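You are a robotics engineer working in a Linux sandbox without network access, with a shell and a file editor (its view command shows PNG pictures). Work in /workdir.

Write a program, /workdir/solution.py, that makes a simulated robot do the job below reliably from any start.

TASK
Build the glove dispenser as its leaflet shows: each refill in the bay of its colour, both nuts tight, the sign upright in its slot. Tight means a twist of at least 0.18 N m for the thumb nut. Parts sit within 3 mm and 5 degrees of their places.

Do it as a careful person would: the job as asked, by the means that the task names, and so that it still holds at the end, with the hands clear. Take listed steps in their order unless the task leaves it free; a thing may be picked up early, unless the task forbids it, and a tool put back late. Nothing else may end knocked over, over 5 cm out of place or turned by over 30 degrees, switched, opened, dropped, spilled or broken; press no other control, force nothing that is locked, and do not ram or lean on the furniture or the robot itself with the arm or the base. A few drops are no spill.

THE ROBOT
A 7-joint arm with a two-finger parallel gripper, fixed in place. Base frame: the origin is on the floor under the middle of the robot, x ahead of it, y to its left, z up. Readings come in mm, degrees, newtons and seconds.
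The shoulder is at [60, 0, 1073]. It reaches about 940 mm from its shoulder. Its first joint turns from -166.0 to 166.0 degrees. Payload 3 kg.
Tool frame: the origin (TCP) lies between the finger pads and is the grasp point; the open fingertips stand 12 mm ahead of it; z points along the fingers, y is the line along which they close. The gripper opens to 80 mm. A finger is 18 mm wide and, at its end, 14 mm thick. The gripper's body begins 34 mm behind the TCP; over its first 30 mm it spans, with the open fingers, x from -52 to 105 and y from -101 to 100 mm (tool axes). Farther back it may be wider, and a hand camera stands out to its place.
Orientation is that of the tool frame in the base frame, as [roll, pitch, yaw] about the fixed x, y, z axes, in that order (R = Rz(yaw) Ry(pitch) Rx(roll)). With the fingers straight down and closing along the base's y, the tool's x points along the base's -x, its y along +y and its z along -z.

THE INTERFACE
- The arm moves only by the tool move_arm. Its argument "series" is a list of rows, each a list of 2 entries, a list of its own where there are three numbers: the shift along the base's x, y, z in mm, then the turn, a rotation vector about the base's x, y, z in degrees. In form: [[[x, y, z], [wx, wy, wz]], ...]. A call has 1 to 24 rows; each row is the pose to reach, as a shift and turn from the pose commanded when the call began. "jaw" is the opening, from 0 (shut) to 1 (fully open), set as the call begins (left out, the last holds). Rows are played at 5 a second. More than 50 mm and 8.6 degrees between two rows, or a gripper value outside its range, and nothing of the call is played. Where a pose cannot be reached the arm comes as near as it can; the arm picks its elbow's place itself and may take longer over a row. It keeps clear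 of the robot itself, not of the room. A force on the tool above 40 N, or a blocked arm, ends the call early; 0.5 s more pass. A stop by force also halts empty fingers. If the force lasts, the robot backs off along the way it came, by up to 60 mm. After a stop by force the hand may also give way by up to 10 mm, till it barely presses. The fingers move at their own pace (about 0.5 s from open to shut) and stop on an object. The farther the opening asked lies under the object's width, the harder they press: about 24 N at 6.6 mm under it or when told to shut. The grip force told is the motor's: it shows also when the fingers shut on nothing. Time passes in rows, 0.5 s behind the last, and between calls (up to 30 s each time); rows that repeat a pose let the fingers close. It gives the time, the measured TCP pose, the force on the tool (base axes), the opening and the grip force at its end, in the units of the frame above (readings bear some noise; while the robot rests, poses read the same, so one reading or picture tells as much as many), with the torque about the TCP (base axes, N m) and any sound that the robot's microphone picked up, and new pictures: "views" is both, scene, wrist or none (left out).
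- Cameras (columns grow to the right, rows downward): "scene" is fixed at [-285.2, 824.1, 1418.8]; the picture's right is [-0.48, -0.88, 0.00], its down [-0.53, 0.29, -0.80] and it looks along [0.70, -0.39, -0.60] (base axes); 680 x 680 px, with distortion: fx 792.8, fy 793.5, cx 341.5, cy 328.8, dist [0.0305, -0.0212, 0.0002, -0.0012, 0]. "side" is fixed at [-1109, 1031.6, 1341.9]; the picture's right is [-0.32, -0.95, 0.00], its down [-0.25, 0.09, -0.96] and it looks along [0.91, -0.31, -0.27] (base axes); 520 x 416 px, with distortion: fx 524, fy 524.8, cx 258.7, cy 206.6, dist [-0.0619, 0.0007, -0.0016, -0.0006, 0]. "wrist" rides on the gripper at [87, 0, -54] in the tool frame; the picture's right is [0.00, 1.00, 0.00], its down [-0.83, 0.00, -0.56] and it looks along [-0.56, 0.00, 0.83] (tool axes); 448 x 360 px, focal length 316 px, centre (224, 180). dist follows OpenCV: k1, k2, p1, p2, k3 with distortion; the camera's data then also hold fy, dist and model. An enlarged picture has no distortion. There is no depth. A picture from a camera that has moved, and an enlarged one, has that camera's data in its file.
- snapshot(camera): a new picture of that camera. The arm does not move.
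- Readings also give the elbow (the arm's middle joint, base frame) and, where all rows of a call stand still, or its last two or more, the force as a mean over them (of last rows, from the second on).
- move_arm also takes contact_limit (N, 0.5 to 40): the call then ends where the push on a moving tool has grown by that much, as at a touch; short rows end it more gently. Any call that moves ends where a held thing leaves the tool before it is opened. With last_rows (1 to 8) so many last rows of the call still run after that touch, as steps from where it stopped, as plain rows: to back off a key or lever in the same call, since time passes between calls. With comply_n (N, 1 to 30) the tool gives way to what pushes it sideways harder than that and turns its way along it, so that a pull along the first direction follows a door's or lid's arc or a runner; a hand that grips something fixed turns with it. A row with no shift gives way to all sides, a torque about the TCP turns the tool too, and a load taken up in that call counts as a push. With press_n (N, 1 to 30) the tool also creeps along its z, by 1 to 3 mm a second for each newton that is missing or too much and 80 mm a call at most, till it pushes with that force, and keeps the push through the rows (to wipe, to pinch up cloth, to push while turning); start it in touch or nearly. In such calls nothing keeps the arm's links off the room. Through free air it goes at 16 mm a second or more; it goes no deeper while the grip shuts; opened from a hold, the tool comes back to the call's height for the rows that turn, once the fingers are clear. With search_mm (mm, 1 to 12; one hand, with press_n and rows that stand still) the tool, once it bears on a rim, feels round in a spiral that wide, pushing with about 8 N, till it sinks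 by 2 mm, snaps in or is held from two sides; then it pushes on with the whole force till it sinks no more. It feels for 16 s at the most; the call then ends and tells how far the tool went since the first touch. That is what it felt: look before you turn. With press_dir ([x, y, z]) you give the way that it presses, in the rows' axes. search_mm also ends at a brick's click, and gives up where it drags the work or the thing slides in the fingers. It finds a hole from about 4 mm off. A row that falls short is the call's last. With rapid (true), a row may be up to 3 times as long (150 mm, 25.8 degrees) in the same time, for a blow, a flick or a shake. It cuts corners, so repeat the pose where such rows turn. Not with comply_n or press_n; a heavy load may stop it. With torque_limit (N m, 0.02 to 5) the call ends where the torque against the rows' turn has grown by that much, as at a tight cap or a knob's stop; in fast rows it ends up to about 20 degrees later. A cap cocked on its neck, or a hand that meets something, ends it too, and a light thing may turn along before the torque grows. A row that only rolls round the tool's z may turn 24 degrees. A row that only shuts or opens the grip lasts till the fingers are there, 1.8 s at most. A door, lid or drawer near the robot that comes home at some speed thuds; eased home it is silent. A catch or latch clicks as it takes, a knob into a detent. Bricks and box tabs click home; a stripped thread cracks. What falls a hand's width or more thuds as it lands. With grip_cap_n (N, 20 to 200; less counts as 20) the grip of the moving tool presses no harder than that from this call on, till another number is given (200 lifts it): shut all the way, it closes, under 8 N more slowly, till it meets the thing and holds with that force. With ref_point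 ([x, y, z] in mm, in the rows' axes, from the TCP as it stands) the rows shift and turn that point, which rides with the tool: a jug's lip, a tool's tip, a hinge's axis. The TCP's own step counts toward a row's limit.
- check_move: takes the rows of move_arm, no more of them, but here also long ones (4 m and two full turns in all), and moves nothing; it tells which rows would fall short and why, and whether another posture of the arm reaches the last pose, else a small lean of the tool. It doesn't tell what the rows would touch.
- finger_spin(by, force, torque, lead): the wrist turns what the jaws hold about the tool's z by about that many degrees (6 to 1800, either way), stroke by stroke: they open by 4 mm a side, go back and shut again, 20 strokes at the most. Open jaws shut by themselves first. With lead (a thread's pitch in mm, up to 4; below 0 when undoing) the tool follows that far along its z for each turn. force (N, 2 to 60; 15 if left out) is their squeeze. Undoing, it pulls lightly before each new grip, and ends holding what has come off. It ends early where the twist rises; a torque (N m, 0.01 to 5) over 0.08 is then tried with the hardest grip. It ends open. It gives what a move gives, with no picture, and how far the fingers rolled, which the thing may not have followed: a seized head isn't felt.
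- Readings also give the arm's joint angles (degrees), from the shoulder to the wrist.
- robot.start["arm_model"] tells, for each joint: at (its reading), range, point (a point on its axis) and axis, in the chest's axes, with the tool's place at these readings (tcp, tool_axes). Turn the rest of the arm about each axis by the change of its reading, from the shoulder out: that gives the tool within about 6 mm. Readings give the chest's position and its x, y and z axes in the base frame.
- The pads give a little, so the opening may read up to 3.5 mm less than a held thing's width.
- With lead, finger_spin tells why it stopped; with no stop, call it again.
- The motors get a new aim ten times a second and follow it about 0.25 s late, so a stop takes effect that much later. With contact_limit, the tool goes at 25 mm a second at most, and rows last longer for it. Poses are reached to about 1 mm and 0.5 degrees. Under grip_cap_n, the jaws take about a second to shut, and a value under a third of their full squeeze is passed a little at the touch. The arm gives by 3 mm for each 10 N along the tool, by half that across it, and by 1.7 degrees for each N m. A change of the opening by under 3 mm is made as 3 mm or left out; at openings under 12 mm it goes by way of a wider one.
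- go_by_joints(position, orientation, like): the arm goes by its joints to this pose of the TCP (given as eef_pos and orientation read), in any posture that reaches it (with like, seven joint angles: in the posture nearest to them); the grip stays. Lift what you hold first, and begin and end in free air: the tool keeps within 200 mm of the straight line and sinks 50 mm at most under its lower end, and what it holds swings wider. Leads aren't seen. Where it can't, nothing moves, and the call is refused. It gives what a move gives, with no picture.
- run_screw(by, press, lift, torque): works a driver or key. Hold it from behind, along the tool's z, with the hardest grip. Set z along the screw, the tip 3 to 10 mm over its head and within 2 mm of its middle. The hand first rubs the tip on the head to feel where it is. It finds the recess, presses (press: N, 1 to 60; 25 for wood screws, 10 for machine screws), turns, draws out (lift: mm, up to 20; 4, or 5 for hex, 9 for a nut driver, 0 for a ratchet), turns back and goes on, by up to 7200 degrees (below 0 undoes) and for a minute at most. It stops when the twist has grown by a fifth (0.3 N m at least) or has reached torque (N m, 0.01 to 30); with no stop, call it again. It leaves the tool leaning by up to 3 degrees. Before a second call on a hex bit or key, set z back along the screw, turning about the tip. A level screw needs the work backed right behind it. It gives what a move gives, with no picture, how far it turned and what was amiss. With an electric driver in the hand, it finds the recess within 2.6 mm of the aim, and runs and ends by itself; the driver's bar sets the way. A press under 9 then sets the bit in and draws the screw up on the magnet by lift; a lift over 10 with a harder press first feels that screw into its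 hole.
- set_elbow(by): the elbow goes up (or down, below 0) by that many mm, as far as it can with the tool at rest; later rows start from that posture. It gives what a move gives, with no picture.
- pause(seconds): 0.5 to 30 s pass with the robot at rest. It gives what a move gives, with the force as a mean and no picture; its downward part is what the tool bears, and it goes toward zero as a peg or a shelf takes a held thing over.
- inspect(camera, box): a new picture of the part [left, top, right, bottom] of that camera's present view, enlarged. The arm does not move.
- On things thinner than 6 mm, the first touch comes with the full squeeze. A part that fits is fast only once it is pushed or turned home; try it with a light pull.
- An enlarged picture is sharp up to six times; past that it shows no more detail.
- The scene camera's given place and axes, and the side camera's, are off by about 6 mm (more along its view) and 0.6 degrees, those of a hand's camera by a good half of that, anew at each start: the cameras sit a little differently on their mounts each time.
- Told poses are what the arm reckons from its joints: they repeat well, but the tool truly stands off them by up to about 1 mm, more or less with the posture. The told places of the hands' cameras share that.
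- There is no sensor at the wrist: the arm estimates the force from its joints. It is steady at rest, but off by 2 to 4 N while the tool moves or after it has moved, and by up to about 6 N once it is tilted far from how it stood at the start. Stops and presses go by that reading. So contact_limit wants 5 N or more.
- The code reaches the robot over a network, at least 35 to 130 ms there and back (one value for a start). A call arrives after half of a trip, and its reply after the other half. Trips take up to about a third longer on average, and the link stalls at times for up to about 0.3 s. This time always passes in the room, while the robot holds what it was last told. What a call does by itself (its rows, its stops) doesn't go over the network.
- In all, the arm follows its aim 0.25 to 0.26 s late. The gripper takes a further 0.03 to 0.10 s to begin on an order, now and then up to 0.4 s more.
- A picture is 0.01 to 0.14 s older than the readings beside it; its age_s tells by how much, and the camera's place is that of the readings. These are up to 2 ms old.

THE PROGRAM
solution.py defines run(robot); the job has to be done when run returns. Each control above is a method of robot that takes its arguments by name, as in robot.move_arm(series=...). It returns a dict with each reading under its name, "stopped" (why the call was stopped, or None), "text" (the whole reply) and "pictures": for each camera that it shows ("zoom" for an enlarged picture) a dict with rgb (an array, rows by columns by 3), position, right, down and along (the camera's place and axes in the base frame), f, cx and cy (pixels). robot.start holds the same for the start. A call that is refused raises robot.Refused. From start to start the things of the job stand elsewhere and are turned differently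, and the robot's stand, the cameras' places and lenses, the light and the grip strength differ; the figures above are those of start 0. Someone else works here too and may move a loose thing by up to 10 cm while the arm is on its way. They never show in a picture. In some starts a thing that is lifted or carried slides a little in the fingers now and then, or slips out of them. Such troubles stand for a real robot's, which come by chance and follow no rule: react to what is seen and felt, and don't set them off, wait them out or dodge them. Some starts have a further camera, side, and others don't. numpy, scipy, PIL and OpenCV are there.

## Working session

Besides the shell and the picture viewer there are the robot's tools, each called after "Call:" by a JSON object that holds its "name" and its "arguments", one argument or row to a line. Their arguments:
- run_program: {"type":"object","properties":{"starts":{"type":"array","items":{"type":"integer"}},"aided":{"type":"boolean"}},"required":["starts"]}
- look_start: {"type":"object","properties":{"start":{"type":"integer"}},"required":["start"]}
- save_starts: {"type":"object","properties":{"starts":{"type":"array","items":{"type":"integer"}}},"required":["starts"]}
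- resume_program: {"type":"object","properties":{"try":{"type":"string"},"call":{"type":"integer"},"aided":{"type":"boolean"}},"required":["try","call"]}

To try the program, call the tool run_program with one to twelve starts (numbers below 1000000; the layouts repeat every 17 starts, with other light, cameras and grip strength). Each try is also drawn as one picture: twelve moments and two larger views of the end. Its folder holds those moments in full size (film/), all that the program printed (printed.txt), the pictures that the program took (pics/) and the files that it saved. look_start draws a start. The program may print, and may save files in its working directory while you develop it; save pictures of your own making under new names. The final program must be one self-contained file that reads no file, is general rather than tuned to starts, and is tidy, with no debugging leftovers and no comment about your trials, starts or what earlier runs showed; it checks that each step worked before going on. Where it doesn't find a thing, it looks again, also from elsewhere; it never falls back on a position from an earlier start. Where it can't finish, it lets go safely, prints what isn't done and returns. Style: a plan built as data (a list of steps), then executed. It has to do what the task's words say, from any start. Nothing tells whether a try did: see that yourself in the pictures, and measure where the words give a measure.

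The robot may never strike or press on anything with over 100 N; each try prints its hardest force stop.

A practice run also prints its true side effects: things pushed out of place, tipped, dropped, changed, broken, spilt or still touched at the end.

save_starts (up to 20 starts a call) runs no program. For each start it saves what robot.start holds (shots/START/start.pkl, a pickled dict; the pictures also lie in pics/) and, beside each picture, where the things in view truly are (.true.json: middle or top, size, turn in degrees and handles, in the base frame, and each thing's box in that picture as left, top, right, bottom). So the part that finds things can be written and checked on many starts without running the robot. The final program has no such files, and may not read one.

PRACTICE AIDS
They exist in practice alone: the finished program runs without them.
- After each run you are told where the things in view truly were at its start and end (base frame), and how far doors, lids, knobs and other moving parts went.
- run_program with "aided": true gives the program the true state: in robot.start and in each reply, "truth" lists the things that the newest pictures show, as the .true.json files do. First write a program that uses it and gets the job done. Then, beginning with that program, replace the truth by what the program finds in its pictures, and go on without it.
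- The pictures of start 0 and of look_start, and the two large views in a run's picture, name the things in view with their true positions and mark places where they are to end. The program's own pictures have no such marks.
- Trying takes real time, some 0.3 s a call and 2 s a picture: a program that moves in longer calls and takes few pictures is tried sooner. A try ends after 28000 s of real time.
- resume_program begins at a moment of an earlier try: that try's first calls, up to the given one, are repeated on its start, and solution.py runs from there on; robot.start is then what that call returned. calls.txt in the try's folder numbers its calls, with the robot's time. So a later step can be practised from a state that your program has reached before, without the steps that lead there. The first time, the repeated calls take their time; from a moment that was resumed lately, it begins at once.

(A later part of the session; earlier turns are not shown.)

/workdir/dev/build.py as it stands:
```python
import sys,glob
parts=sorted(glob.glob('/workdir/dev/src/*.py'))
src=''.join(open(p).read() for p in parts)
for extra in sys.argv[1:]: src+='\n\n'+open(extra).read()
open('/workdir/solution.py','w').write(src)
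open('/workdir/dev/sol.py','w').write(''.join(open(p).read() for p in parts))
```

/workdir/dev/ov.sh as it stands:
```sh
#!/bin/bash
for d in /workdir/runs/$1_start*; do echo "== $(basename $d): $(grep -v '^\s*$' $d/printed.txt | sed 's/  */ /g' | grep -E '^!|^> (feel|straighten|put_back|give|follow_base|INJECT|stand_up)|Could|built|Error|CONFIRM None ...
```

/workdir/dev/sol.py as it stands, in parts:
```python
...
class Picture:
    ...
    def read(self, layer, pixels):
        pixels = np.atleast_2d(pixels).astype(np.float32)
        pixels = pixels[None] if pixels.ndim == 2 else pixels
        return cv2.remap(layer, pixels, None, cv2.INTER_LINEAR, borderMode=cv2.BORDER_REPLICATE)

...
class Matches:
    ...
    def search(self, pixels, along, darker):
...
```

```bash
cd /workdir && grep -E "^> (fit|stand_up|take|spot_f)|^!|TURN|built|Could" runs/041_start87/printed.txt | cut -c1-170 | head -24; for d in runs/03[1267]_start*; do awk -v d=$(basename $d) '/> surround thumb nut/{f=1} /> take/{f=0} /^!/{f=0} f&&/FIT.*see_loose/{print $5,$7,d}' $d/printed.txt; done | sort -k2,2n | head -8; echo; for d in runs/03[1267]_start*; do awk -v d=$(basename $d) '/> follow_nut/{f=1} /HEIGHT/{f=0} /^!/{f=0} f&&/FIT.*see_loose/{print $5,$7,d}' $d/printed.txt; done | sort -k2,2n | head -8;  grep -B6 -A6 "#278 " runs/037_start84/printed.txt | cut -c1-220
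```

```text
> fit left cheek
> spot_fallen cheek
> spot_fallen cheek
> stand_up cheek
 TURN cost 25.06 gap 80.0 at [-1. 50. -0.] tool z [ 0.67 -0.5  -0.55] x [ 0.42 -0.35  0.84] then z [-0.35  0.36 -0.87] rest [260.28 594.13 783.71] up [0. 1. 0.]
> take cheek
> spot_fallen cheek
> spot_fallen cheek
> spot_fallen cheek
> stand_up cheek
 TURN cost 6.52 gap 28.0 at [-0.   0.  28.5] tool z [ 0.62  0.6  -0.5 ] x [0.36 0.35 0.86] then z [ 0.36  0.35 -0.87] rest [260.28 594.13 760.21] up [0. 0. 1.]
> take cheek
> stand_up cheek
 TURN none
> take cheek
> fit right cheek
> stand_up cheek
 TURN cost 13.87 gap 80.0 at [12. 25.  0.] tool z [ 0.51  0.49 -0.71] x [0.51 0.49 0.7 ] then z [-0.49  0.51 -0.71] rest [204.67 651.99 783.96] up [0. 1. 0.]
> take cheek
> spot_fallen cheek
> stand_up cheek
 TURN cost 0.97 gap 28.0 at [-0.   0.  28.5] tool z [ 0.62  0.6  -0.51] x [0.37 0.35 0.86] then z [ 0.36  0.35 -0.87] rest [204.67 651.99 760.46] up [0. 0. 1.]
> take cheek
> take cheek
0.02 0.08 032_start51
0.06 0.10 031_start53
0.06 0.12 037_start89
0.03 0.17 036_start74
0.81 1.00 037_start90
0.84 1.00 037_start90
0.85 1.00 031_start52
0.85 1.00 037_start90

0.97 0.62 032_start64
0.97 0.65 032_start62
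0.92 0.75 036_start78
0.94 0.84 037_start79
0.96 0.87 036_start78
0.95 0.88 031_start56
0.94 0.90 037_start79
0.93 0.92 031_start56
  #274 t371 pause   {'seconds': 0.5} -> [595.7, 331.6, 799.3] F[2.6, -1.1, 3.8] g39.6/24.0 q[30, 37, 2, 108, -3, 34, -9] 
  #275 t372 pause   {'seconds': 0.5} -> [595.7, 331.6, 799.3] F[2.6, -1.1, 3.9] g39.6/24.3 q[30, 37, 2, 108, -3, 34, -9] 
 FIT50 see_load x1 sup 0.84 col 0.94 seen 0.67 moved [ 0.2  -0.25  0.11 -0.74 -0.01  0.  ] at [595.89 331.92 767.08] yaw 132.11 pics [276]
 OFF [ 0.08 -0.83  0.   -0.46  0.01 -0.16]
> let_go
  #277 t374 move_a 2 [[0.0, 0.0, 0.0], [0.0, 0.0, 0.0]] {'jaw': 0.48} -> [595.8, 331.6, 799.3] F[2.6, -1.1, 3.8] g39.6/24.1 q[30, 37, 2, 108, -3, 34, -9] 
  #278 t375 move_a 2 [[0.0, 0.0, 0.0], [0.0, 0.0, 0.0]] {'jaw': 0.55} -> [596.0, 331.7, 798.3] F[3.3, 0.6, 1.8] g49.2/0.0 q[30, 37, 2, 108, -3, 34, -8] stopped in row 1: the force on the tool passed its limit at 40 N (th
     TEXT mean force: [1.95, -1.36, 5.0] | wrist_torque: [-0.1, 0.36, 0.09] | stops so far: 1, the hardest at 40 N | stopped in row 1: the force on the tool passed its limit at 40 N (the readings are from after the stop)
  #279 t376 move_a 2 [[0.0, 0.0, 0.0], [0.0, 0.0, 0.0]] {'jaw': 0.55} -> [596.0, 331.7, 798.2] F[3.3, 0.7, 1.8] g44.2/0.2 q[30, 37, 2, 108, -3, 34, -8] 
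  #280 t377 move_a 5 [[0.0, 0.0, 40.0], [0.0, 0.0, 0.0]]  -> [595.8, 331.6, 838.2] F[2.5, -1.1, 0.3] g44.2/0.0 q[29, 32, 2, 109, -3, 38, -9] 
> check_seat orange refill
  #281 t379 move_a 3 [[0.0, 0.0, 54.0], [0.0, 0.0, 0.0]]  -> [595.9, 332.2, 892.8] F[1.3, -0.8, 0.8] g44.2/0.1 q[29, 27, 3, 109, -2, 44, -9] 
  #282 t380 move_a 3 [[-21.0, -20.3, 60.2], [-5.4, 6.4, -0.0]] {'jaw': 1.0} -> [574.7, 311.8, 953.4] F[2.4, 0.7, 2.3] g80.0/0.1 q[29, 21, 3, 107, -3, 61, -9] 
```

```bash
cd /workdir && cat > /tmp/lg.py <<'E'
import glob,re
for d in sorted(glob.glob('/workdir/runs/03[267]_start*')):
    L=open(d+'/printed.txt').read().splitlines(); cur=''; out=[]
    for i,l in enumerate(L):
        if l.startswith('> fit '): cur=l
        if l=='> let_go' and 'refill' in cur:
            prev=[x for x in L[:i] if re.search(r' g[\d.]+/',x)][-1]
            s=[re.search(r' g([\d.-]+/[\d.-]+)',prev)[1]]
            for x in L[i+1:i+6]:
                if x.startswith('>'): break
                if "'jaw'" in x: s.append(re.search(r' g([\d.-]+/[\d.-]+)',x)[1]+('!!!' if 'stopped' in x else ''))
            out.append(' '.join(s))
    print(d[-11:],' | '.join(out))
E
python /tmp/lg.py
```

```text
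032_start49 39.6/39.2 39.6/20.6 43.7/0.0 | 39.4/39.3 39.6/21.0 43.7/0.1 | 39.6/38.9 39.6/20.6 43.7/0.0
032_start51 39.6/30.8 39.8/19.4 43.7/0.0 | 39.8/30.8 39.8/19.5 43.7/0.1 | 39.6/31.1 39.8/19.0 43.7/0.0
032_start52 39.4/43.7 39.8/22.9 43.7/0.0 | 39.8/44.3 39.8/22.9 43.7/0.1 | 40.2/44.2 40.2/21.4 44.1/0.1
032_start57 39.4/34.1 39.8/20.7 43.7/0.0 | 39.8/34.7 39.8/21.4 43.9/0.1 | 40.0/33.8 40.0/20.6 44.0/0.1
032_start58 39.4/36.9 39.7/19.5 43.8/0.1 | 39.7/37.0 39.7/19.7 43.8/0.1 | 39.4/37.3 39.7/19.5 43.8/0.0
032_start59 39.5/26.7 39.8/16.4 43.8/0.1 | 39.5/27.1 39.8/16.6 43.8/0.1 | 39.5/27.1 39.8/16.6 43.8/0.0
032_start61 39.5/39.5 39.8/20.6 43.7/0.1 | 39.5/38.8 39.8/20.4 43.7/0.1 | 39.5/38.8 39.8/20.3 43.7/0.0
032_start62 39.6/24.4 39.6/24.3 43.6/0.0 | 39.6/23.9 39.6/23.6 43.6/0.0 | 40.0/24.0 40.0/24.5 43.9/0.1
032_start63 39.5/41.5 39.7/20.9 43.7/0.0 | 39.7/41.1 39.9/20.6 43.9/0.1 | 72.0/40.6 72.0/20.0 76.0/0.1 | 39.9/41.1 39.9/20.3 44.1/0.0 | 39.9/41.0 39.9/20.4 44.1/0.1
032_start64 39.6/40.7 39.6/21.2 43.7/0.2 | 39.6/40.8 39.6/21.1 43.7/0.0 | 39.6/41.4 39.6/21.5 43.7/0.1
032_start65 39.5/42.1 39.7/21.7 43.7/0.2 | 39.5/42.4 39.7/22.1 43.7/0.1 | 39.5/42.5 39.7/21.9 43.7/0.0
032_start70 39.6/23.8 39.6/23.8 43.7/0.1 | 39.8/24.0 39.8/19.9 43.8/0.1 | 39.6/24.0 39.6/23.6 43.7/0.0
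036_start66 39.7/27.1 39.8/16.4 43.8/0.1 | 39.7/26.6 39.8/16.7 43.8/0.1 | 39.7/26.9 39.8/16.3 43.8/0.1
036_start67 39.6/24.8 39.6/25.5 43.6/0.0 | 39.6/25.2 39.6/25.2 43.6/0.1 | 39.6/24.6 39.6/24.7 43.6/0.0
036_start68 39.5/41.6 39.7/21.9 43.7/0.0 | 39.5/40.9 39.7/21.6 43.7/0.0 | 40.1/40.9 40.1/21.0 44.1/0.1
036_start69 39.6/27.8 39.8/17.6 43.8/0.1 | 39.6/28.3 39.8/17.2 43.8/0.1 | 39.8/27.6 39.9/16.9 43.9/0.1
036_start71 39.2/31.6 39.4/19.0 44.3/0.1 | 72.1/30.6 72.1/18.8 76.1/0.1 | 40.0/30.9 40.0/18.3 44.0/0.0 | 39.7/30.7 39.7/19.2 43.7/0.1 | 39.7/31.1 39.7/19.1 43.7/0.1
036_start72 39.5/31.2 39.8/19.3 43.8/0.1 | 39.5/31.1 39.8/18.9 43.8/0.1 | 39.5/31.1 39.8/19.2 43.8/0.1
036_start73 39.6/33.1 39.7/20.2 43.7/0.1 | 39.6/32.9 39.7/20.4 43.7/0.0 | 40.0/33.3 40.0/19.8 44.0/0.0
036_start74 39.6/28.1 39.8/17.0 43.8/0.1 | 39.8/27.5 39.8/16.8 43.8/0.0 | 39.6/28.0 39.8/17.5 43.8/0.0
036_start75 39.6/42.1 39.6/21.4 43.7/0.0 | 40.0/42.5 40.0/21.1 44.0/0.1 | 39.6/41.4 39.6/21.8 43.7/0.0
036_start76 39.6/24.0 39.6/24.0 43.8/0.0 | 39.6/24.3 39.6/24.0 43.8/0.0 | 39.6/23.6 39.6/24.3 43.8/0.1
036_start77 39.6/36.1 39.9/21.5 43.9/0.0 | 39.6/35.7 39.6/22.4 43.6/0.1 | 39.6/35.9 39.6/22.4 43.6/0.1
036_start78 40.1/35.4 40.1/21.1 48.0/0.1!!! 43.9/0.0 | 40.1/36.2 40.1/21.9 43.9/0.1 | 39.6/36.1 39.6/22.1 43.7/0.1
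037_start79 39.6/27.7 39.6/17.3 43.7/0.0 | 39.8/28.4 39.8/17.1 43.7/0.0 | 40.0/28.4 40.0/16.6 43.9/0.0
037_start80 39.7/26.7 39.7/16.7 43.8/0.0 | 39.7/27.2 39.7/16.9 43.8/0.1 | 39.7/26.7 39.7/16.3 43.8/0.1
037_start81 39.4/35.5 39.8/21.4 43.7/0.0 | 40.0/34.8 40.0/20.9 44.0/0.0
037_start82 39.8/21.9 39.8/21.5 43.6/0.0 | 39.8/22.2 39.8/22.0 43.8/0.0 | 40.0/21.6 40.0/22.7 43.9/0.0
037_start83 39.6/39.4 39.8/19.7 43.8/0.0 | 39.6/39.3 39.6/20.4 43.6/0.1 | 39.6/39.3 39.6/20.3 43.6/0.1
037_start84 39.6/24.0 39.6/24.2 43.6/0.2 | 39.6/23.9 39.6/24.0 43.6/0.1 | 39.6/24.3 39.6/24.1 49.2/0.0!!! 44.2/0.2
037_start85 39.6/26.1 39.6/26.8 43.7/0.0 | 39.6/26.4 39.6/26.3 43.7/0.1 | 39.6/25.9 39.6/25.6 43.7/0.0
037_start86 39.3/40.2 39.8/20.8 43.7/0.1 | 39.6/40.1 39.8/20.9 43.7/0.1 | 40.0/39.8 40.0/20.1 43.9/0.0
037_start87 
037_start88 39.7/30.0 39.7/18.1 43.8/0.1 | 39.7/30.1 39.7/18.2 43.8/0.0 | 39.7/29.5 39.7/18.1 43.8/0.1
037_start89 39.5/35.5 39.8/21.8 43.7/0.1 | 39.5/35.3 39.8/21.4 43.7/0.1 | 39.5/34.9 39.8/21.7 43.7/0.0
037_start90 39.6/42.1 39.6/21.9 43.6/0.0 | 39.6/41.4 39.6/22.2 43.6/0.1 | 39.6/42.1 39.6/22.1 43.6/0.1
```

```bash
cd /workdir && python dev/build.py && rm -rf dev/src_042 && cp -r dev/src dev/src_042 && python dev/build.py dev/dbg.py && cat dev/judge.py
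```

```text
"""stdin: one line per try: start; base x y yaw; cheek x y; cheek; blue; green; orange; bar; sign; nut; nut"""
import sys,numpy as np
from scipy.optimize import least_squares
for l in sys.stdin:
    if not l.strip(): continue
    f=[np.array(t.split(),float) for t in l.split(';')]; s=int(f[0][0]); b=f[1]; P=np.array(f[2:])
    def loc(v):
        a=np.radians(v[2]); R=np.array([[np.cos(a),-np.sin(a)],[np.sin(a),np.cos(a)]]); return (P-v[:2])@R
    L=loc(b); T=np.array([[np.sign(L[0,0])*109,0],[np.sign(L[1,0])*109,0],*[[round(L[k,0]/60)*60,0] for k in (2,3,4)],[0,44],[0,74.5],[np.sign(L[7,0])*109,44],[np.sign(L[8,0])*109,44]])
    v=least_squares(lambda v:np.r_[(loc(v)-T)[[7,8]].ravel(),v[:2]-b[:2],(v[2]-b[2])],b).x
    E=loc(v)-T; e=np.linalg.norm(E,axis=1)
    print(s,'bays',T[2:5,0].astype(int),'cheeks',e[:2].round(1),'refills',e[2:5].round(1),'bar',e[5].round(1),'sign',E[6].round(1),'nuts',e[7:].round(1),'WORST',e.max().round(1))
```

Call:
{"name": "run_program", "arguments": {
  "starts": [91,92,93,94,95,96,97,98,99,100,101,102]
}}

```text
start 91: the program ran to its end; ended at 1128 s after 679 calls; force stops 0; side effects: none; picture: runs/042_start91/film.png
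truly, at the start (base frame, mm): dispenser base middle [469.0, 513.0, 774.0], turned -49.0 degrees; side cheek middle [178.0, 633.0, 760.0], turned -43.0 degrees; side cheek middle [236.0, 579.0, 760.0], turned -43.0 degrees; blue glove refill middle [265.0, 765.0, 760.0], turned -43.0 degrees; green glove refill middle [313.0, 720.0, 760.0], turned -43.0 degrees; orange glove refill middle [362.0, 675.0, 760.0], turned -43.0 degrees; keeper bar middle [635.0, 339.0, 729.0], turned 42.0 degrees; gloves sign middle [746.0, 313.0, 791.0], turned 42.0 degrees; thumb nut middle [649.0, 234.0, 731.0], turned -48.0 degrees; thumb nut middle [604.0, 194.0, 731.0], turned -48.0 degrees
truly, at the end (base frame, mm): dispenser base middle [469.0, 513.0, 774.0], turned -49.0 degrees; side cheek middle [541.0, 431.0, 768.0], turned -48.0 degrees; side cheek middle [397.0, 595.0, 768.0], turned 131.0 degrees; blue glove refill middle [429.0, 558.0, 768.0], turned -49.0 degrees; green glove refill middle [468.0, 513.0, 768.0], turned -49.0 degrees; orange glove refill middle [508.0, 468.0, 768.0], turned -49.0 degrees; keeper bar middle [502.0, 542.0, 810.0], turned 131.0 degrees; gloves sign middle [525.0, 562.0, 799.0], turned 131.0 degrees; thumb nut middle [573.0, 460.0, 822.0], turned -87.0 degrees; thumb nut middle [430.0, 623.0, 822.0], turned 97.0 degrees
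truly, parts that move: upper organiser drawer slides from 0 (shut) to 145 (open) mm: 0 at the start, 0 to 0 on the way, 0 at the end; lower organiser drawer slides from 0 (shut) to 145 (open) mm: 0 at the start, 0 to 0 on the way, 0 at the end

start 92: the program ran to its end; ended at 1038 s after 685 calls; force stops 0; side effects: none; picture: runs/042_start92/film.png
truly, at the start (base frame, mm): dispenser base middle [522.0, 491.0, 774.0], turned 40.0 degrees; side cheek middle [239.0, 629.0, 760.0], turned -44.0 degrees; side cheek middle [297.0, 573.0, 760.0], turned -44.0 degrees; blue glove refill middle [329.0, 759.0, 760.0], turned -44.0 degrees; green glove refill middle [376.0, 713.0, 760.0], turned -44.0 degrees; orange glove refill middle [424.0, 667.0, 760.0], turned -44.0 degrees; keeper bar middle [658.0, 315.0, 729.0], turned 59.0 degrees; gloves sign middle [771.0, 322.0, 791.0], turned 59.0 degrees; thumb nut middle [701.0, 218.0, 731.0], turned -31.0 degrees; thumb nut middle [670.0, 166.0, 731.0], turned -31.0 degrees; refill tray middle [322.0, 657.0, 725.0], turned -44.0 degrees
truly, at the end (base frame, mm): dispenser base middle [521.0, 491.0, 774.0], turned 41.0 degrees; side cheek middle [439.0, 420.0, 768.0], turned 41.0 degrees; side cheek middle [604.0, 561.0, 768.0], turned 41.0 degrees; blue glove refill middle [476.0, 452.0, 768.0], turned 40.0 degrees; green glove refill middle [522.0, 491.0, 768.0], turned 41.0 degrees; orange glove refill middle [567.0, 530.0, 768.0], turned 41.0 degrees; keeper bar middle [493.0, 524.0, 810.0], turned 41.0 degrees; gloves sign middle [473.0, 548.0, 799.0], turned 41.0 degrees; thumb nut middle [575.0, 595.0, 822.0], turned -68.0 degrees; thumb nut middle [410.0, 453.0, 822.0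], turned 172.0 degrees; refill tray middle [322.0, 657.0, 725.0], turned -44.0 degrees
truly, parts that move: upper organiser drawer slides from 0 (shut) to 145 (open) mm: 0 at the start, 0 to 0 on the way, 0 at the end; lower organiser drawer slides from 0 (shut) to 145 (open) mm: 0 at the start, 0 to 0 on the way, 0 at the end

start 93: the program ran to its end; ended at 1048 s after 680 calls; force stops 0; side effects: none; picture: runs/042_start93/film.png
truly, at the start (base frame, mm): dispenser base middle [476.0, 437.0, 774.0], turned 29.0 degrees; side cheek middle [282.0, 650.0, 760.0], turned -47.0 degrees; side cheek middle [337.0, 591.0, 760.0], turned -47.0 degrees; blue glove refill middle [378.0, 775.0, 760.0], turned -47.0 degrees; green glove refill middle [423.0, 727.0, 760.0], turned -47.0 degrees; orange glove refill middle [469.0, 679.0, 760.0], turned -47.0 degrees; keeper bar middle [652.0, 264.0, 729.0], turned 41.0 degrees; gloves sign middle [762.0, 237.0, 791.0], turned 41.0 degrees; thumb nut middle [665.0, 158.0, 731.0], turned -49.0 degrees; thumb nut middle [620.0, 118.0, 731.0], turned -49.0 degrees
truly, at the end (base frame, mm): dispenser base middle [476.0, 436.0, 774.0], turned 30.0 degrees; side cheek middle [382.0, 382.0, 768.0], turned 29.0 degrees; side cheek middle [572.0, 491.0, 768.0], turned 30.0 degrees; blue glove refill middle [425.0, 407.0, 768.0], turned 30.0 degrees; green glove refill middle [477.0, 436.0, 768.0], turned 30.0 degrees; orange glove refill middle [528.0, 466.0, 768.0], turned 30.0 degrees; keeper bar middle [455.0, 475.0, 810.0], turned -151.0 degrees; gloves sign middle [440.0, 502.0, 799.0], turned 30.0 degrees; thumb nut middle [549.0, 529.0, 822.0], turned -84.0 degrees; thumb nut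 middle [360.0, 421.0, 822.0], turned 131.0 degrees
truly, parts that move: upper organiser drawer slides from 0 (shut) to 145 (open) mm: 0 at the start, 0 to 0 on the way, 0 at the end; lower organiser drawer slides from 0 (shut) to 145 (open) mm: 0 at the start, 0 to 0 on the way, 0 at the end

start 94: the program ran to its end; ended at 1058 s after 708 calls; force stops 0; side effects: none; picture: runs/042_start94/film.png
truly, at the start (base frame, mm): dispenser base middle [338.0, 371.0, 774.0], turned 73.0 degrees; side cheek middle [91.0, 542.0, 760.0], turned -46.0 degrees; side cheek middle [147.0, 484.0, 760.0], turned -46.0 degrees; blue glove refill middle [185.0, 669.0, 760.0], turned -46.0 degrees; green glove refill middle [231.0, 622.0, 760.0], turned -46.0 degrees; orange glove refill middle [277.0, 575.0, 760.0], turned -46.0 degrees; keeper bar middle [515.0, 208.0, 729.0], turned 40.0 degrees; gloves sign middle [625.0, 178.0, 791.0], turned 40.0 degrees; thumb nut middle [526.0, 102.0, 731.0], turned -50.0 degrees; thumb nut middle [480.0, 63.0, 731.0], turned -50.0 degrees; dispenser fittings tray middle [546.0, 171.0, 729.0], turned -50.0 degrees
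truly, at the end (base frame, mm): dispenser base middle [338.0, 370.0, 774.0], turned 73.0 degrees; side cheek middle [369.0, 473.0, 768.0], turned -107.0 degrees; side cheek middle [306.0, 266.0, 768.0], turned -108.0 degrees; blue glove refill middle [320.0, 313.0, 768.0], turned -107.0 degrees; green glove refill middle [338.0, 370.0, 768.0], turned -107.0 degrees; orange glove refill middle [356.0, 427.0, 768.0], turned -107.0 degrees; keeper bar middle [296.0, 382.0, 810.0], turned 73.0 degrees; gloves sign middle [267.0, 392.0, 799.0], turned 73.0 degrees; thumb nut middle [328.0, 487.0, 822.0], turned -161.0 degrees; thumb nut middle [264.0, 278.0, 822.0], turned -88.0 degrees; dispenser fittings tray middle [546.0, 171.0, 729.0], turned -50.0 degrees
truly, parts that move: upper organiser drawer slides from 0 (shut) to 145 (open) mm: 0 at the start, 0 to 0 on the way, 0 at the end; lower organiser drawer slides from 0 (shut) to 145 (open) mm: 0 at the start, 0 to 0 on the way, 0 at the end

start 95: the program ran to its end; ended at 1077 s after 734 calls; force stops 0; side effects: none; picture: runs/042_start95/film.png
truly, at the start (base frame, mm): dispenser base middle [382.0, 492.0, 774.0], turned -157.0 degrees; side cheek middle [96.0, 637.0, 760.0], turned -47.0 degrees; side cheek middle [150.0, 578.0, 760.0], turned -47.0 degrees; blue glove refill middle [192.0, 762.0, 760.0], turned -47.0 degrees; green glove refill middle [237.0, 714.0, 760.0], turned -47.0 degrees; orange glove refill middle [282.0, 665.0, 760.0], turned -47.0 degrees; keeper bar middle [528.0, 294.0, 729.0], turned 28.0 degrees; gloves sign middle [628.0, 242.0, 791.0], turned 28.0 degrees; thumb nut middle [515.0, 189.0, 731.0], turned -62.0 degrees; thumb nut middle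 [462.0, 161.0, 731.0], turned -62.0 degrees; dispenser fittings tray middle [550.0, 252.0, 729.0], turned -62.0 degrees
truly, at the end (base frame, mm): dispenser base middle [382.0, 492.0, 774.0], turned -156.0 degrees; side cheek middle [481.0, 536.0, 768.0], turned 24.0 degrees; side cheek middle [282.0, 449.0, 768.0], turned 24.0 degrees; blue glove refill middle [437.0, 515.0, 768.0], turned 24.0 degrees; green glove refill middle [382.0, 492.0, 768.0], turned 24.0 degrees; orange glove refill middle [328.0, 467.0, 768.0], turned 24.0 degrees; keeper bar middle [399.0, 451.0, 810.0], turned -156.0 degrees; gloves sign middle [412.0, 423.0, 799.0], turned -156.0 degrees; thumb nut middle [300.0, 407.0, 822.0], turned 52.0 degrees; thumb nut middle [500.0, 495.0, 822.0], turned -105.0 degrees; dispenser fittings tray middle [550.0, 252.0, 729.0], turned -62.0 degrees
truly, parts that move: upper organiser drawer slides from 0 (shut) to 145 (open) mm: 0 at the start, 0 to 0 on the way, 0 at the end; lower organiser drawer slides from 0 (shut) to 145 (open) mm: 0 at the start, 0 to 0 on the way, 0 at the end

start 96: the program ran to its end; ended at 1336 s after 890 calls; force stops 0; side effects: none; picture: runs/042_start96/film.png
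truly, at the start (base frame, mm): dispenser base middle [318.0, 563.0, 774.0], turned -48.0 degrees; side cheek middle [6.0, 664.0, 760.0], turned -48.0 degrees; side cheek middle [59.0, 605.0, 760.0], turned -48.0 degrees; blue glove refill middle [104.0, 788.0, 760.0], turned -48.0 degrees; green glove refill middle [148.0, 739.0, 760.0], turned -48.0 degrees; orange glove refill middle [192.0, 690.0, 760.0], turned -48.0 degrees; keeper bar middle [479.0, 406.0, 729.0], turned 39.0 degrees; gloves sign middle [588.0, 374.0, 791.0], turned 39.0 degrees; thumb nut middle [487.0, 300.0, 731.0], turned -51.0 degrees; thumb nut middle [440.0, 263.0, 731.0], turned -51.0 degrees
truly, at the end (base frame, mm): dispenser base middle [319.0, 564.0, 774.0], turned -46.0 degrees; side cheek middle [394.0, 485.0, 768.0], turned -46.0 degrees; side cheek middle [244.0, 644.0, 768.0], turned 134.0 degrees; blue glove refill middle [278.0, 608.0, 768.0], turned 134.0 degrees; green glove refill middle [319.0, 565.0, 768.0], turned -47.0 degrees; orange glove refill middle [360.0, 521.0, 768.0], turned 133.0 degrees; keeper bar middle [351.0, 594.0, 810.0], turned 134.0 degrees; gloves sign middle [373.0, 616.0, 799.0], turned 133.0 degrees; thumb nut middle [426.0, 516.0, 822.0], turned -72.0 degrees; thumb nut middle [276.0, 674.0, 822.0], turned 96.0 degrees
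truly, parts that move: upper organiser drawer slides from 0 (shut) to 145 (open) mm: 0 at the start, 0 to 0 on the way, 0 at the end; lower organiser drawer slides from 0 (shut) to 145 (open) mm: 0 at the start, 0 to 0 on the way, 0 at the end

start 97: the program ran to its end; ended at 1190 s after 703 calls; force stops 0; side effects: none; picture: runs/042_start97/film.png
truly, at the start (base frame, mm): dispenser base middle [297.0, 554.0, 774.0], turned -155.0 degrees; side cheek middle [15.0, 692.0, 760.0], turned -47.0 degrees; side cheek middle [70.0, 634.0, 760.0], turned -47.0 degrees; blue glove refill middle [111.0, 818.0, 760.0], turned -47.0 degrees; green glove refill middle [156.0, 770.0, 760.0], turned -47.0 degrees; orange glove refill middle [202.0, 722.0, 760.0], turned -47.0 degrees; keeper bar middle [423.0, 342.0, 729.0], turned 51.0 degrees; gloves sign middle [536.0, 335.0, 791.0], turned 51.0 degrees; thumb nut middle [454.0, 240.0, 731.0], turned -39.0 degrees; thumb nut middle [416.0, 193.0, 731.0], turned -39.0 degrees; refill tray middle [100.0, 716.0, 725.0], turned -47.0 degrees; dispenser fittings tray middle [460.0, 312.0, 729.0], turned -39.0 degrees
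truly, at the end (base frame, mm): dispenser base middle [297.0, 553.0, 774.0], turned -155.0 degrees; side cheek middle [198.0, 507.0, 768.0], turned 26.0 degrees; side cheek middle [395.0, 601.0, 768.0], turned 25.0 degrees; blue glove refill middle [351.0, 579.0, 768.0], turned 26.0 degrees; green glove refill middle [298.0, 553.0, 768.0], turned 25.0 degrees; orange glove refill middle [-40.0, 743.0, 748.0], turned 133.0 degrees; keeper bar middle [423.0, 342.0, 729.0], turned 51.0 degrees; gloves sign middle [536.0, 335.0, 791.0], turned 51.0 degrees; thumb nut middle [454.0, 240.0, 731.0], turned -39.0 degrees; thumb nut middle [416.0, 193.0, 731.0], turned -39.0 degrees; refill tray middle [100.0, 716.0, 725.0], turned -47.0 degrees; packet of large gloves middle [48.0, 956.0, 723.0], its own corners [[34.0, 811.0, 721.0], [111.0, 897.0, 720.0], [-13.0, 1020.0, 720.0], [-96.0, 942.0, 726.0]], 75% lying open
truly, parts that move: upper organiser drawer slides from 0 (shut) to 145 (open) mm: 0 at the start, 0 to 0 on the way, 0 at the end; lower organiser drawer slides from 0 (shut) to 145 (open) mm: 0 at the start, 0 to 0 on the way, 0 at the end

start 98: the program ran to its end; ended at 980 s after 645 calls; force stops 0; side effects: none; picture: runs/042_start98/film.png
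truly, at the start (base frame, mm): dispenser base middle [442.0, 470.0, 774.0], turned -49.0 degrees; side cheek middle [209.0, 657.0, 760.0], turned -41.0 degrees; side cheek middle [270.0, 605.0, 760.0], turned -41.0 degrees; blue glove refill middle [291.0, 792.0, 760.0], turned -41.0 degrees; green glove refill middle [341.0, 749.0, 760.0], turned -41.0 degrees; orange glove refill middle [391.0, 706.0, 760.0], turned -41.0 degrees; keeper bar middle [621.0, 326.0, 729.0], turned 48.0 degrees; gloves sign middle [733.0, 313.0, 791.0], turned 48.0 degrees; thumb nut middle [647.0, 223.0, 731.0], turned -42.0 degrees; thumb nut middle [607.0, 178.0, 731.0], turned -42.0 degrees; dispenser fittings tray middle [657.0, 295.0, 729.0], turned -42.0 degrees
truly, at the end (base frame, mm): dispenser base middle [442.0, 470.0, 774.0], turned -49.0 degrees; side cheek middle [372.0, 553.0, 768.0], turned 131.0 degrees; side cheek middle [513.0, 388.0, 768.0], turned 131.0 degrees; blue glove refill middle [404.0, 516.0, 768.0], turned -49.0 degrees; green glove refill middle [442.0, 470.0, 768.0], turned -49.0 degrees; orange glove refill middle [482.0, 425.0, 768.0], turned -49.0 degrees; keeper bar middle [476.0, 498.0, 810.0], turned 131.0 degrees; gloves sign middle [499.0, 519.0, 800.0], turned 131.0 degrees; thumb nut middle [547.0, 416.0, 822.0], turned -81.0 degrees; thumb nut middle [405.0, 581.0, 822.0], turned 99.0 degrees; dispenser fittings tray middle [657.0, 295.0, 729.0], turned -42.0 degrees
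truly, parts that move: upper organiser drawer slides from 0 (shut) to 145 (open) mm: 0 at the start, 0 to 0 on the way, 0 at the end; lower organiser drawer slides from 0 (shut) to 145 (open) mm: 0 at the start, 0 to 0 on the way, 0 at the end

start 99: the program ran to its end; ended at 1136 s after 731 calls; force stops 0; side effects: none; picture: runs/042_start99/film.png
truly, at the start (base frame, mm): dispenser base middle [421.0, 531.0, 774.0], turned -39.0 degrees; side cheek middle [127.0, 660.0, 760.0], turned -45.0 degrees; side cheek middle [183.0, 604.0, 760.0], turned -45.0 degrees; blue glove refill middle [219.0, 789.0, 760.0], turned -45.0 degrees; green glove refill middle [265.0, 742.0, 760.0], turned -45.0 degrees; orange glove refill middle [312.0, 695.0, 760.0], turned -45.0 degrees; keeper bar middle [571.0, 348.0, 729.0], turned 52.0 degrees; gloves sign middle [684.0, 342.0, 791.0], turned 52.0 degrees; thumb nut middle [603.0, 247.0, 731.0], turned -38.0 degrees; thumb nut middle [567.0, 199.0, 731.0], turned -38.0 degrees
truly, at the end (base frame, mm): dispenser base middle [421.0, 529.0, 774.0], turned -40.0 degrees; side cheek middle [338.0, 599.0, 768.0], turned 140.0 degrees; side cheek middle [505.0, 459.0, 768.0], turned 141.0 degrees; blue glove refill middle [375.0, 568.0, 768.0], turned -40.0 degrees; green glove refill middle [421.0, 530.0, 768.0], turned -40.0 degrees; orange glove refill middle [467.0, 491.0, 768.0], turned 140.0 degrees; keeper bar middle [449.0, 563.0, 810.0], turned 140.0 degrees; gloves sign middle [469.0, 586.0, 800.0], turned 140.0 degrees; thumb nut middle [533.0, 493.0, 822.0], turned -99.0 degrees; thumb nut middle [365.0, 632.0, 822.0], turned -149.0 degrees
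truly, parts that move: upper organiser drawer slides from 0 (shut) to 145 (open) mm: 0 at the start, 0 to 0 on the way, 0 at the end; lower organiser drawer slides from 0 (shut) to 145 (open) mm: 0 at the start, 0 to 0 on the way, 0 at the end

start 100: the program ran to its end; ended at 1079 s after 707 calls; force stops 0; side effects: none; picture: runs/042_start100/film.png
truly, at the start (base frame, mm): dispenser base middle [498.0, 463.0, 774.0], turned 24.0 degrees; side cheek middle [198.0, 562.0, 760.0], turned -44.0 degrees; side cheek middle [255.0, 507.0, 760.0], turned -44.0 degrees; blue glove refill middle [288.0, 693.0, 760.0], turned -44.0 degrees; green glove refill middle [335.0, 647.0, 760.0], turned -44.0 degrees; orange glove refill middle [383.0, 601.0, 760.0], turned -44.0 degrees; keeper bar middle [604.0, 257.0, 729.0], turned 55.0 degrees; gloves sign middle [718.0, 258.0, 791.0], turned 55.0 degrees; thumb nut middle [642.0, 158.0, 731.0], turned -35.0 degrees; thumb nut middle [608.0, 109.0, 731.0], turned -35.0 degrees; dispenser fittings tray middle [644.0, 230.0, 729.0], turned -35.0 degrees
truly, at the end (base frame, mm): dispenser base middle [502.0, 461.0, 774.0], turned 21.0 degrees; side cheek middle [400.0, 422.0, 768.0], turned 21.0 degrees; side cheek middle [605.0, 499.0, 768.0], turned 21.0 degrees; blue glove refill middle [447.0, 439.0, 768.0], turned 21.0 degrees; green glove refill middle [503.0, 462.0, 768.0], turned 21.0 degrees; orange glove refill middle [559.0, 482.0, 768.0], turned 21.0 degrees; keeper bar middle [487.0, 502.0, 810.0], turned -159.0 degrees; gloves sign middle [477.0, 531.0, 799.0], turned 21.0 degrees; thumb nut middle [589.0, 541.0, 822.0], turned -73.0 degrees; thumb nut middle [385.0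, 464.0, 822.0], turned 166.0 degrees; dispenser fittings tray middle [643.0, 230.0, 729.0], turned -35.0 degrees
truly, parts that move: upper organiser drawer slides from 0 (shut) to 145 (open) mm: 0 at the start, 0 to 0 on the way, 0 at the end; lower organiser drawer slides from 0 (shut) to 145 (open) mm: 0 at the start, 0 to 0 on the way, 0 at the end

start 101: the program ran to its end; ended at 1025 s after 666 calls; force stops 0; side effects: none; picture: runs/042_start101/film.png
truly, at the start (base frame, mm): dispenser base middle [553.0, 375.0, 774.0], turned -48.0 degrees; side cheek middle [329.0, 586.0, 760.0], turned -47.0 degrees; side cheek middle [384.0, 527.0, 760.0], turned -47.0 degrees; blue glove refill middle [426.0, 711.0, 760.0], turned -47.0 degrees; green glove refill middle [471.0, 663.0, 760.0], turned -47.0 degrees; orange glove refill middle [516.0, 614.0, 760.0], turned -47.0 degrees; keeper bar middle [775.0, 248.0, 729.0], turned 27.0 degrees; gloves sign middle [875.0, 195.0, 791.0], turned 27.0 degrees; thumb nut middle [762.0, 143.0, 731.0], turned -63.0 degrees; thumb nut middle [708.0, 116.0, 731.0], turned -63.0 degrees
truly, at the end (base frame, mm): dispenser base middle [553.0, 373.0, 774.0], turned -47.0 degrees; side cheek middle [627.0, 293.0, 768.0], turned 133.0 degrees; side cheek middle [479.0, 454.0, 768.0], turned 133.0 degrees; blue glove refill middle [512.0, 418.0, 768.0], turned -47.0 degrees; green glove refill middle [553.0, 373.0, 768.0], turned -48.0 degrees; orange glove refill middle [593.0, 330.0, 768.0], turned -48.0 degrees; keeper bar middle [585.0, 403.0, 810.0], turned 133.0 degrees; gloves sign middle [607.0, 424.0, 799.0], turned 133.0 degrees; thumb nut middle [659.0, 323.0, 822.0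], turned -100.0 degrees; thumb nut middle [511.0, 483.0, 822.0], turned -159.0 degrees
truly, parts that move: upper organiser drawer slides from 0 (shut) to 145 (open) mm: 0 at the start, 0 to 0 on the way, 0 at the end; lower organiser drawer slides from 0 (shut) to 145 (open) mm: 0 at the start, 0 to 0 on the way, 0 at the end

start 102: the program ran to its end; ended at 1119 s after 729 calls; force stops 0; side effects: none; picture: runs/042_start102/film.png
truly, at the start (base frame, mm): dispenser base middle [435.0, 480.0, 774.0], turned -47.0 degrees; side cheek middle [195.0, 643.0, 760.0], turned -41.0 degrees; side cheek middle [255.0, 591.0, 760.0], turned -41.0 degrees; blue glove refill middle [277.0, 778.0, 760.0], turned -41.0 degrees; green glove refill middle [327.0, 735.0, 760.0], turned -41.0 degrees; orange glove refill middle [377.0, 692.0, 760.0], turned -41.0 degrees; keeper bar middle [622.0, 351.0, 729.0], turned 37.0 degrees; gloves sign middle [730.0, 315.0, 791.0], turned 37.0 degrees; thumb nut middle [626.0, 245.0, 731.0], turned -53.0 degrees; thumb nut middle [578.0, 209.0, 731.0], turned -53.0 degrees
truly, at the end (base frame, mm): dispenser base middle [436.0, 479.0, 774.0], turned -47.0 degrees; side cheek middle [362.0, 559.0, 768.0], turned 132.0 degrees; side cheek middle [510.0, 398.0, 768.0], turned 133.0 degrees; blue glove refill middle [395.0, 523.0, 768.0], turned -47.0 degrees; green glove refill middle [436.0, 479.0, 768.0], turned -47.0 degrees; orange glove refill middle [476.0, 435.0, 768.0], turned -47.0 degrees; keeper bar middle [469.0, 509.0, 810.0], turned 133.0 degrees; gloves sign middle [490.0, 530.0, 800.0], turned 133.0 degrees; thumb nut middle [542.0, 429.0, 822.0], turned -90.0 degrees; thumb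 nut middle [394.0, 589.0, 822.0], turned 93.0 degrees
truly, parts that move: upper organiser drawer slides from 0 (shut) to 145 (open) mm: 0 at the start, 0 to 0 on the way, 0 at the end; lower organiser drawer slides from 0 (shut) to 145 (open) mm: 0 at the start, 0 to 0 on the way, 0 at the end
```

```bash
cd /workdir && python dev/judge.py <<'E'
91;469 513 -49;541 431;397 595;429 558;468 513;508 468;502 542;525 562;573 460;430 623
92;521 491 41;439 420;604 561;476 452;522 491;567 530;493 524;473 548;575 595;410 453
93;476 436 30;382 382;572 491;425 407;477 436;528 466;455 475;440 502;549 529;360 421
94;338 370 73;369 473;306 266;320 313;338 370;356 427;296 382;267 392;328 487;264 278
95;382 492 -156;481 536;282 449;437 515;382 492;328 467;399 451;412 423;300 407;500 495
96;319 564 -46;394 485;244 644;278 608;319 565;360 521;351 594;373 616;426 516;276 674
98;442 470 -49;372 553;513 388;404 516;442 470;482 425;476 498;499 519;547 416;405 581
99;421 529 -40;338 599;505 459;375 568;421 530;467 491;449 563;469 586;533 493;365 632
100;502 461 21;400 422;605 499;447 439;503 462;559 482;487 502;477 531;589 541;385 464
101;553 373 -47;627 293;479 454;512 418;553 373;593 330;585 403;607 424;659 323;511 483
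102;436 479 -47;362 559;510 398;395 523;436 479;476 435;469 509;490 530;542 429;394 589
E
dev/ov.sh 042 20
```

```text
91 bays [-60   0  60] cheeks [0.6 0.4] refills [0.2 0.7 0.5] bar 0.5 sign [0.1 0.4] nuts [0.6 0.7] WORST 0.7
92 bays [-60   0  60] cheeks [0.6 1. ] refills [0.5 0.9 0.4] bar 0.6 sign [0.9 0.3] nuts [0.3 0.2] WORST 1.0
93 bays [-60   0  60] cheeks [0.6 1.2] refills [0.9 0.9 0.4] bar 0.7 sign [1.  0.3] nuts [0.2 0.4] WORST 1.2
94 bays [-60   0  60] cheeks [1.4 0.5] refills [0.8 0.2 0.4] bar 0.6 sign [ 0.5 -0. ] nuts [0.2 0.4] WORST 1.4
95 bays [-60   0  60] cheeks [1.1 1.5] refills [0.7 0.5 0.8] bar 0.9 sign [0.3 0.2] nuts [0.3 0.4] WORST 1.5
96 bays [-60   0  60] cheeks [0.6 0.6] refills [0.3 0.6 0.5] bar 0.8 sign [-0.2  0.1] nuts [0.2 0.3] WORST 0.8
98 bays [-60   0  60] cheeks [0.8 0.9] refills [1.  0.5 0.7] bar 0.6 sign [-0.3  0.4] nuts [0.1 0.4] WORST 1.0
99 bays [-60   0  60] cheeks [1.2 0.2] refills [1.  1.2 0.6] bar 0.4 sign [0.5 0.2] nuts [0.1 0.2] WORST 1.2
100 bays [-60   0  60] cheeks [0.8 1. ] refills [1.3 1.  0.7] bar 0.4 sign [ 0.9 -0.3] nuts [0.2 0.2] WORST 1.3
101 bays [-60   0  60] cheeks [0.2 1. ] refills [0.9 0.2 1.1] bar 0.1 sign [-0.5 -0.1] nuts [0.2 0.1] WORST 1.1
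102 bays [-60   0  60] cheeks [0.3 1.1] refills [0.1 0.2 0.6] bar 0.9 sign [-0.5 -0.1] nuts [0.2 0.1] WORST 1.1
== 042_start100: > straighten|> feel_round|! insert: the cheek does not go into its place|The dispenser is built.|
== 042_start101: The dispenser is built.|
== 042_start102: The dispenser is built.|
== 042_start91: ! surround: the green refill is not where it was|The dispenser is built.|
== 042_start92: > straighten|> feel_round|> straighten|The dispenser is built.|
== 042_start93: The dispenser is built.|
== 042_start94: ! insert: the orange refill does not go into its place|The dispenser is built.|
== 042_start95: > straighten|2 > feel_round|The dispenser is built.|
== 042_start96: ! line_up: stopped in row 5: the held thing left the tool|> feel_round|! check_seat: BaseMoved the base is not where it was|> follow_base|! check_seat: BaseMoved the base is not where it was|> follow_base|The dispenser is built.|
== 042_start97: 2 ! take: stopped in row 5: the held thing left the tool|! surround: the blue refill is not where it was|! line_up: stopped in row 6: the held thing left the tool|> stand_up orange refill|! fit: no room to take the orange refill|> stand_up orange refill|! fit: no room to take the orange refill|> stand_up orange refill|! fit: no room to take the orange refill|> stand_up orange refill|! fit: no room to take the orange refill|> stand_up orange refill|! fit: no room to take the orange refill|> stand_up orange refill|! fit: no room to take the orange refill|2 > stand_up orange refill|! line_up: stopped in row 5: the held thing left the tool|> give_up|Could not fit the orange refill: stopped in row 5: the held thing left the tool|
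== 042_start98: The dispenser is built.|
== 042_start99: ! follow_nut: BaseMoved the thumb nut is not where it was|> follow_base|The dispenser is built.|
```

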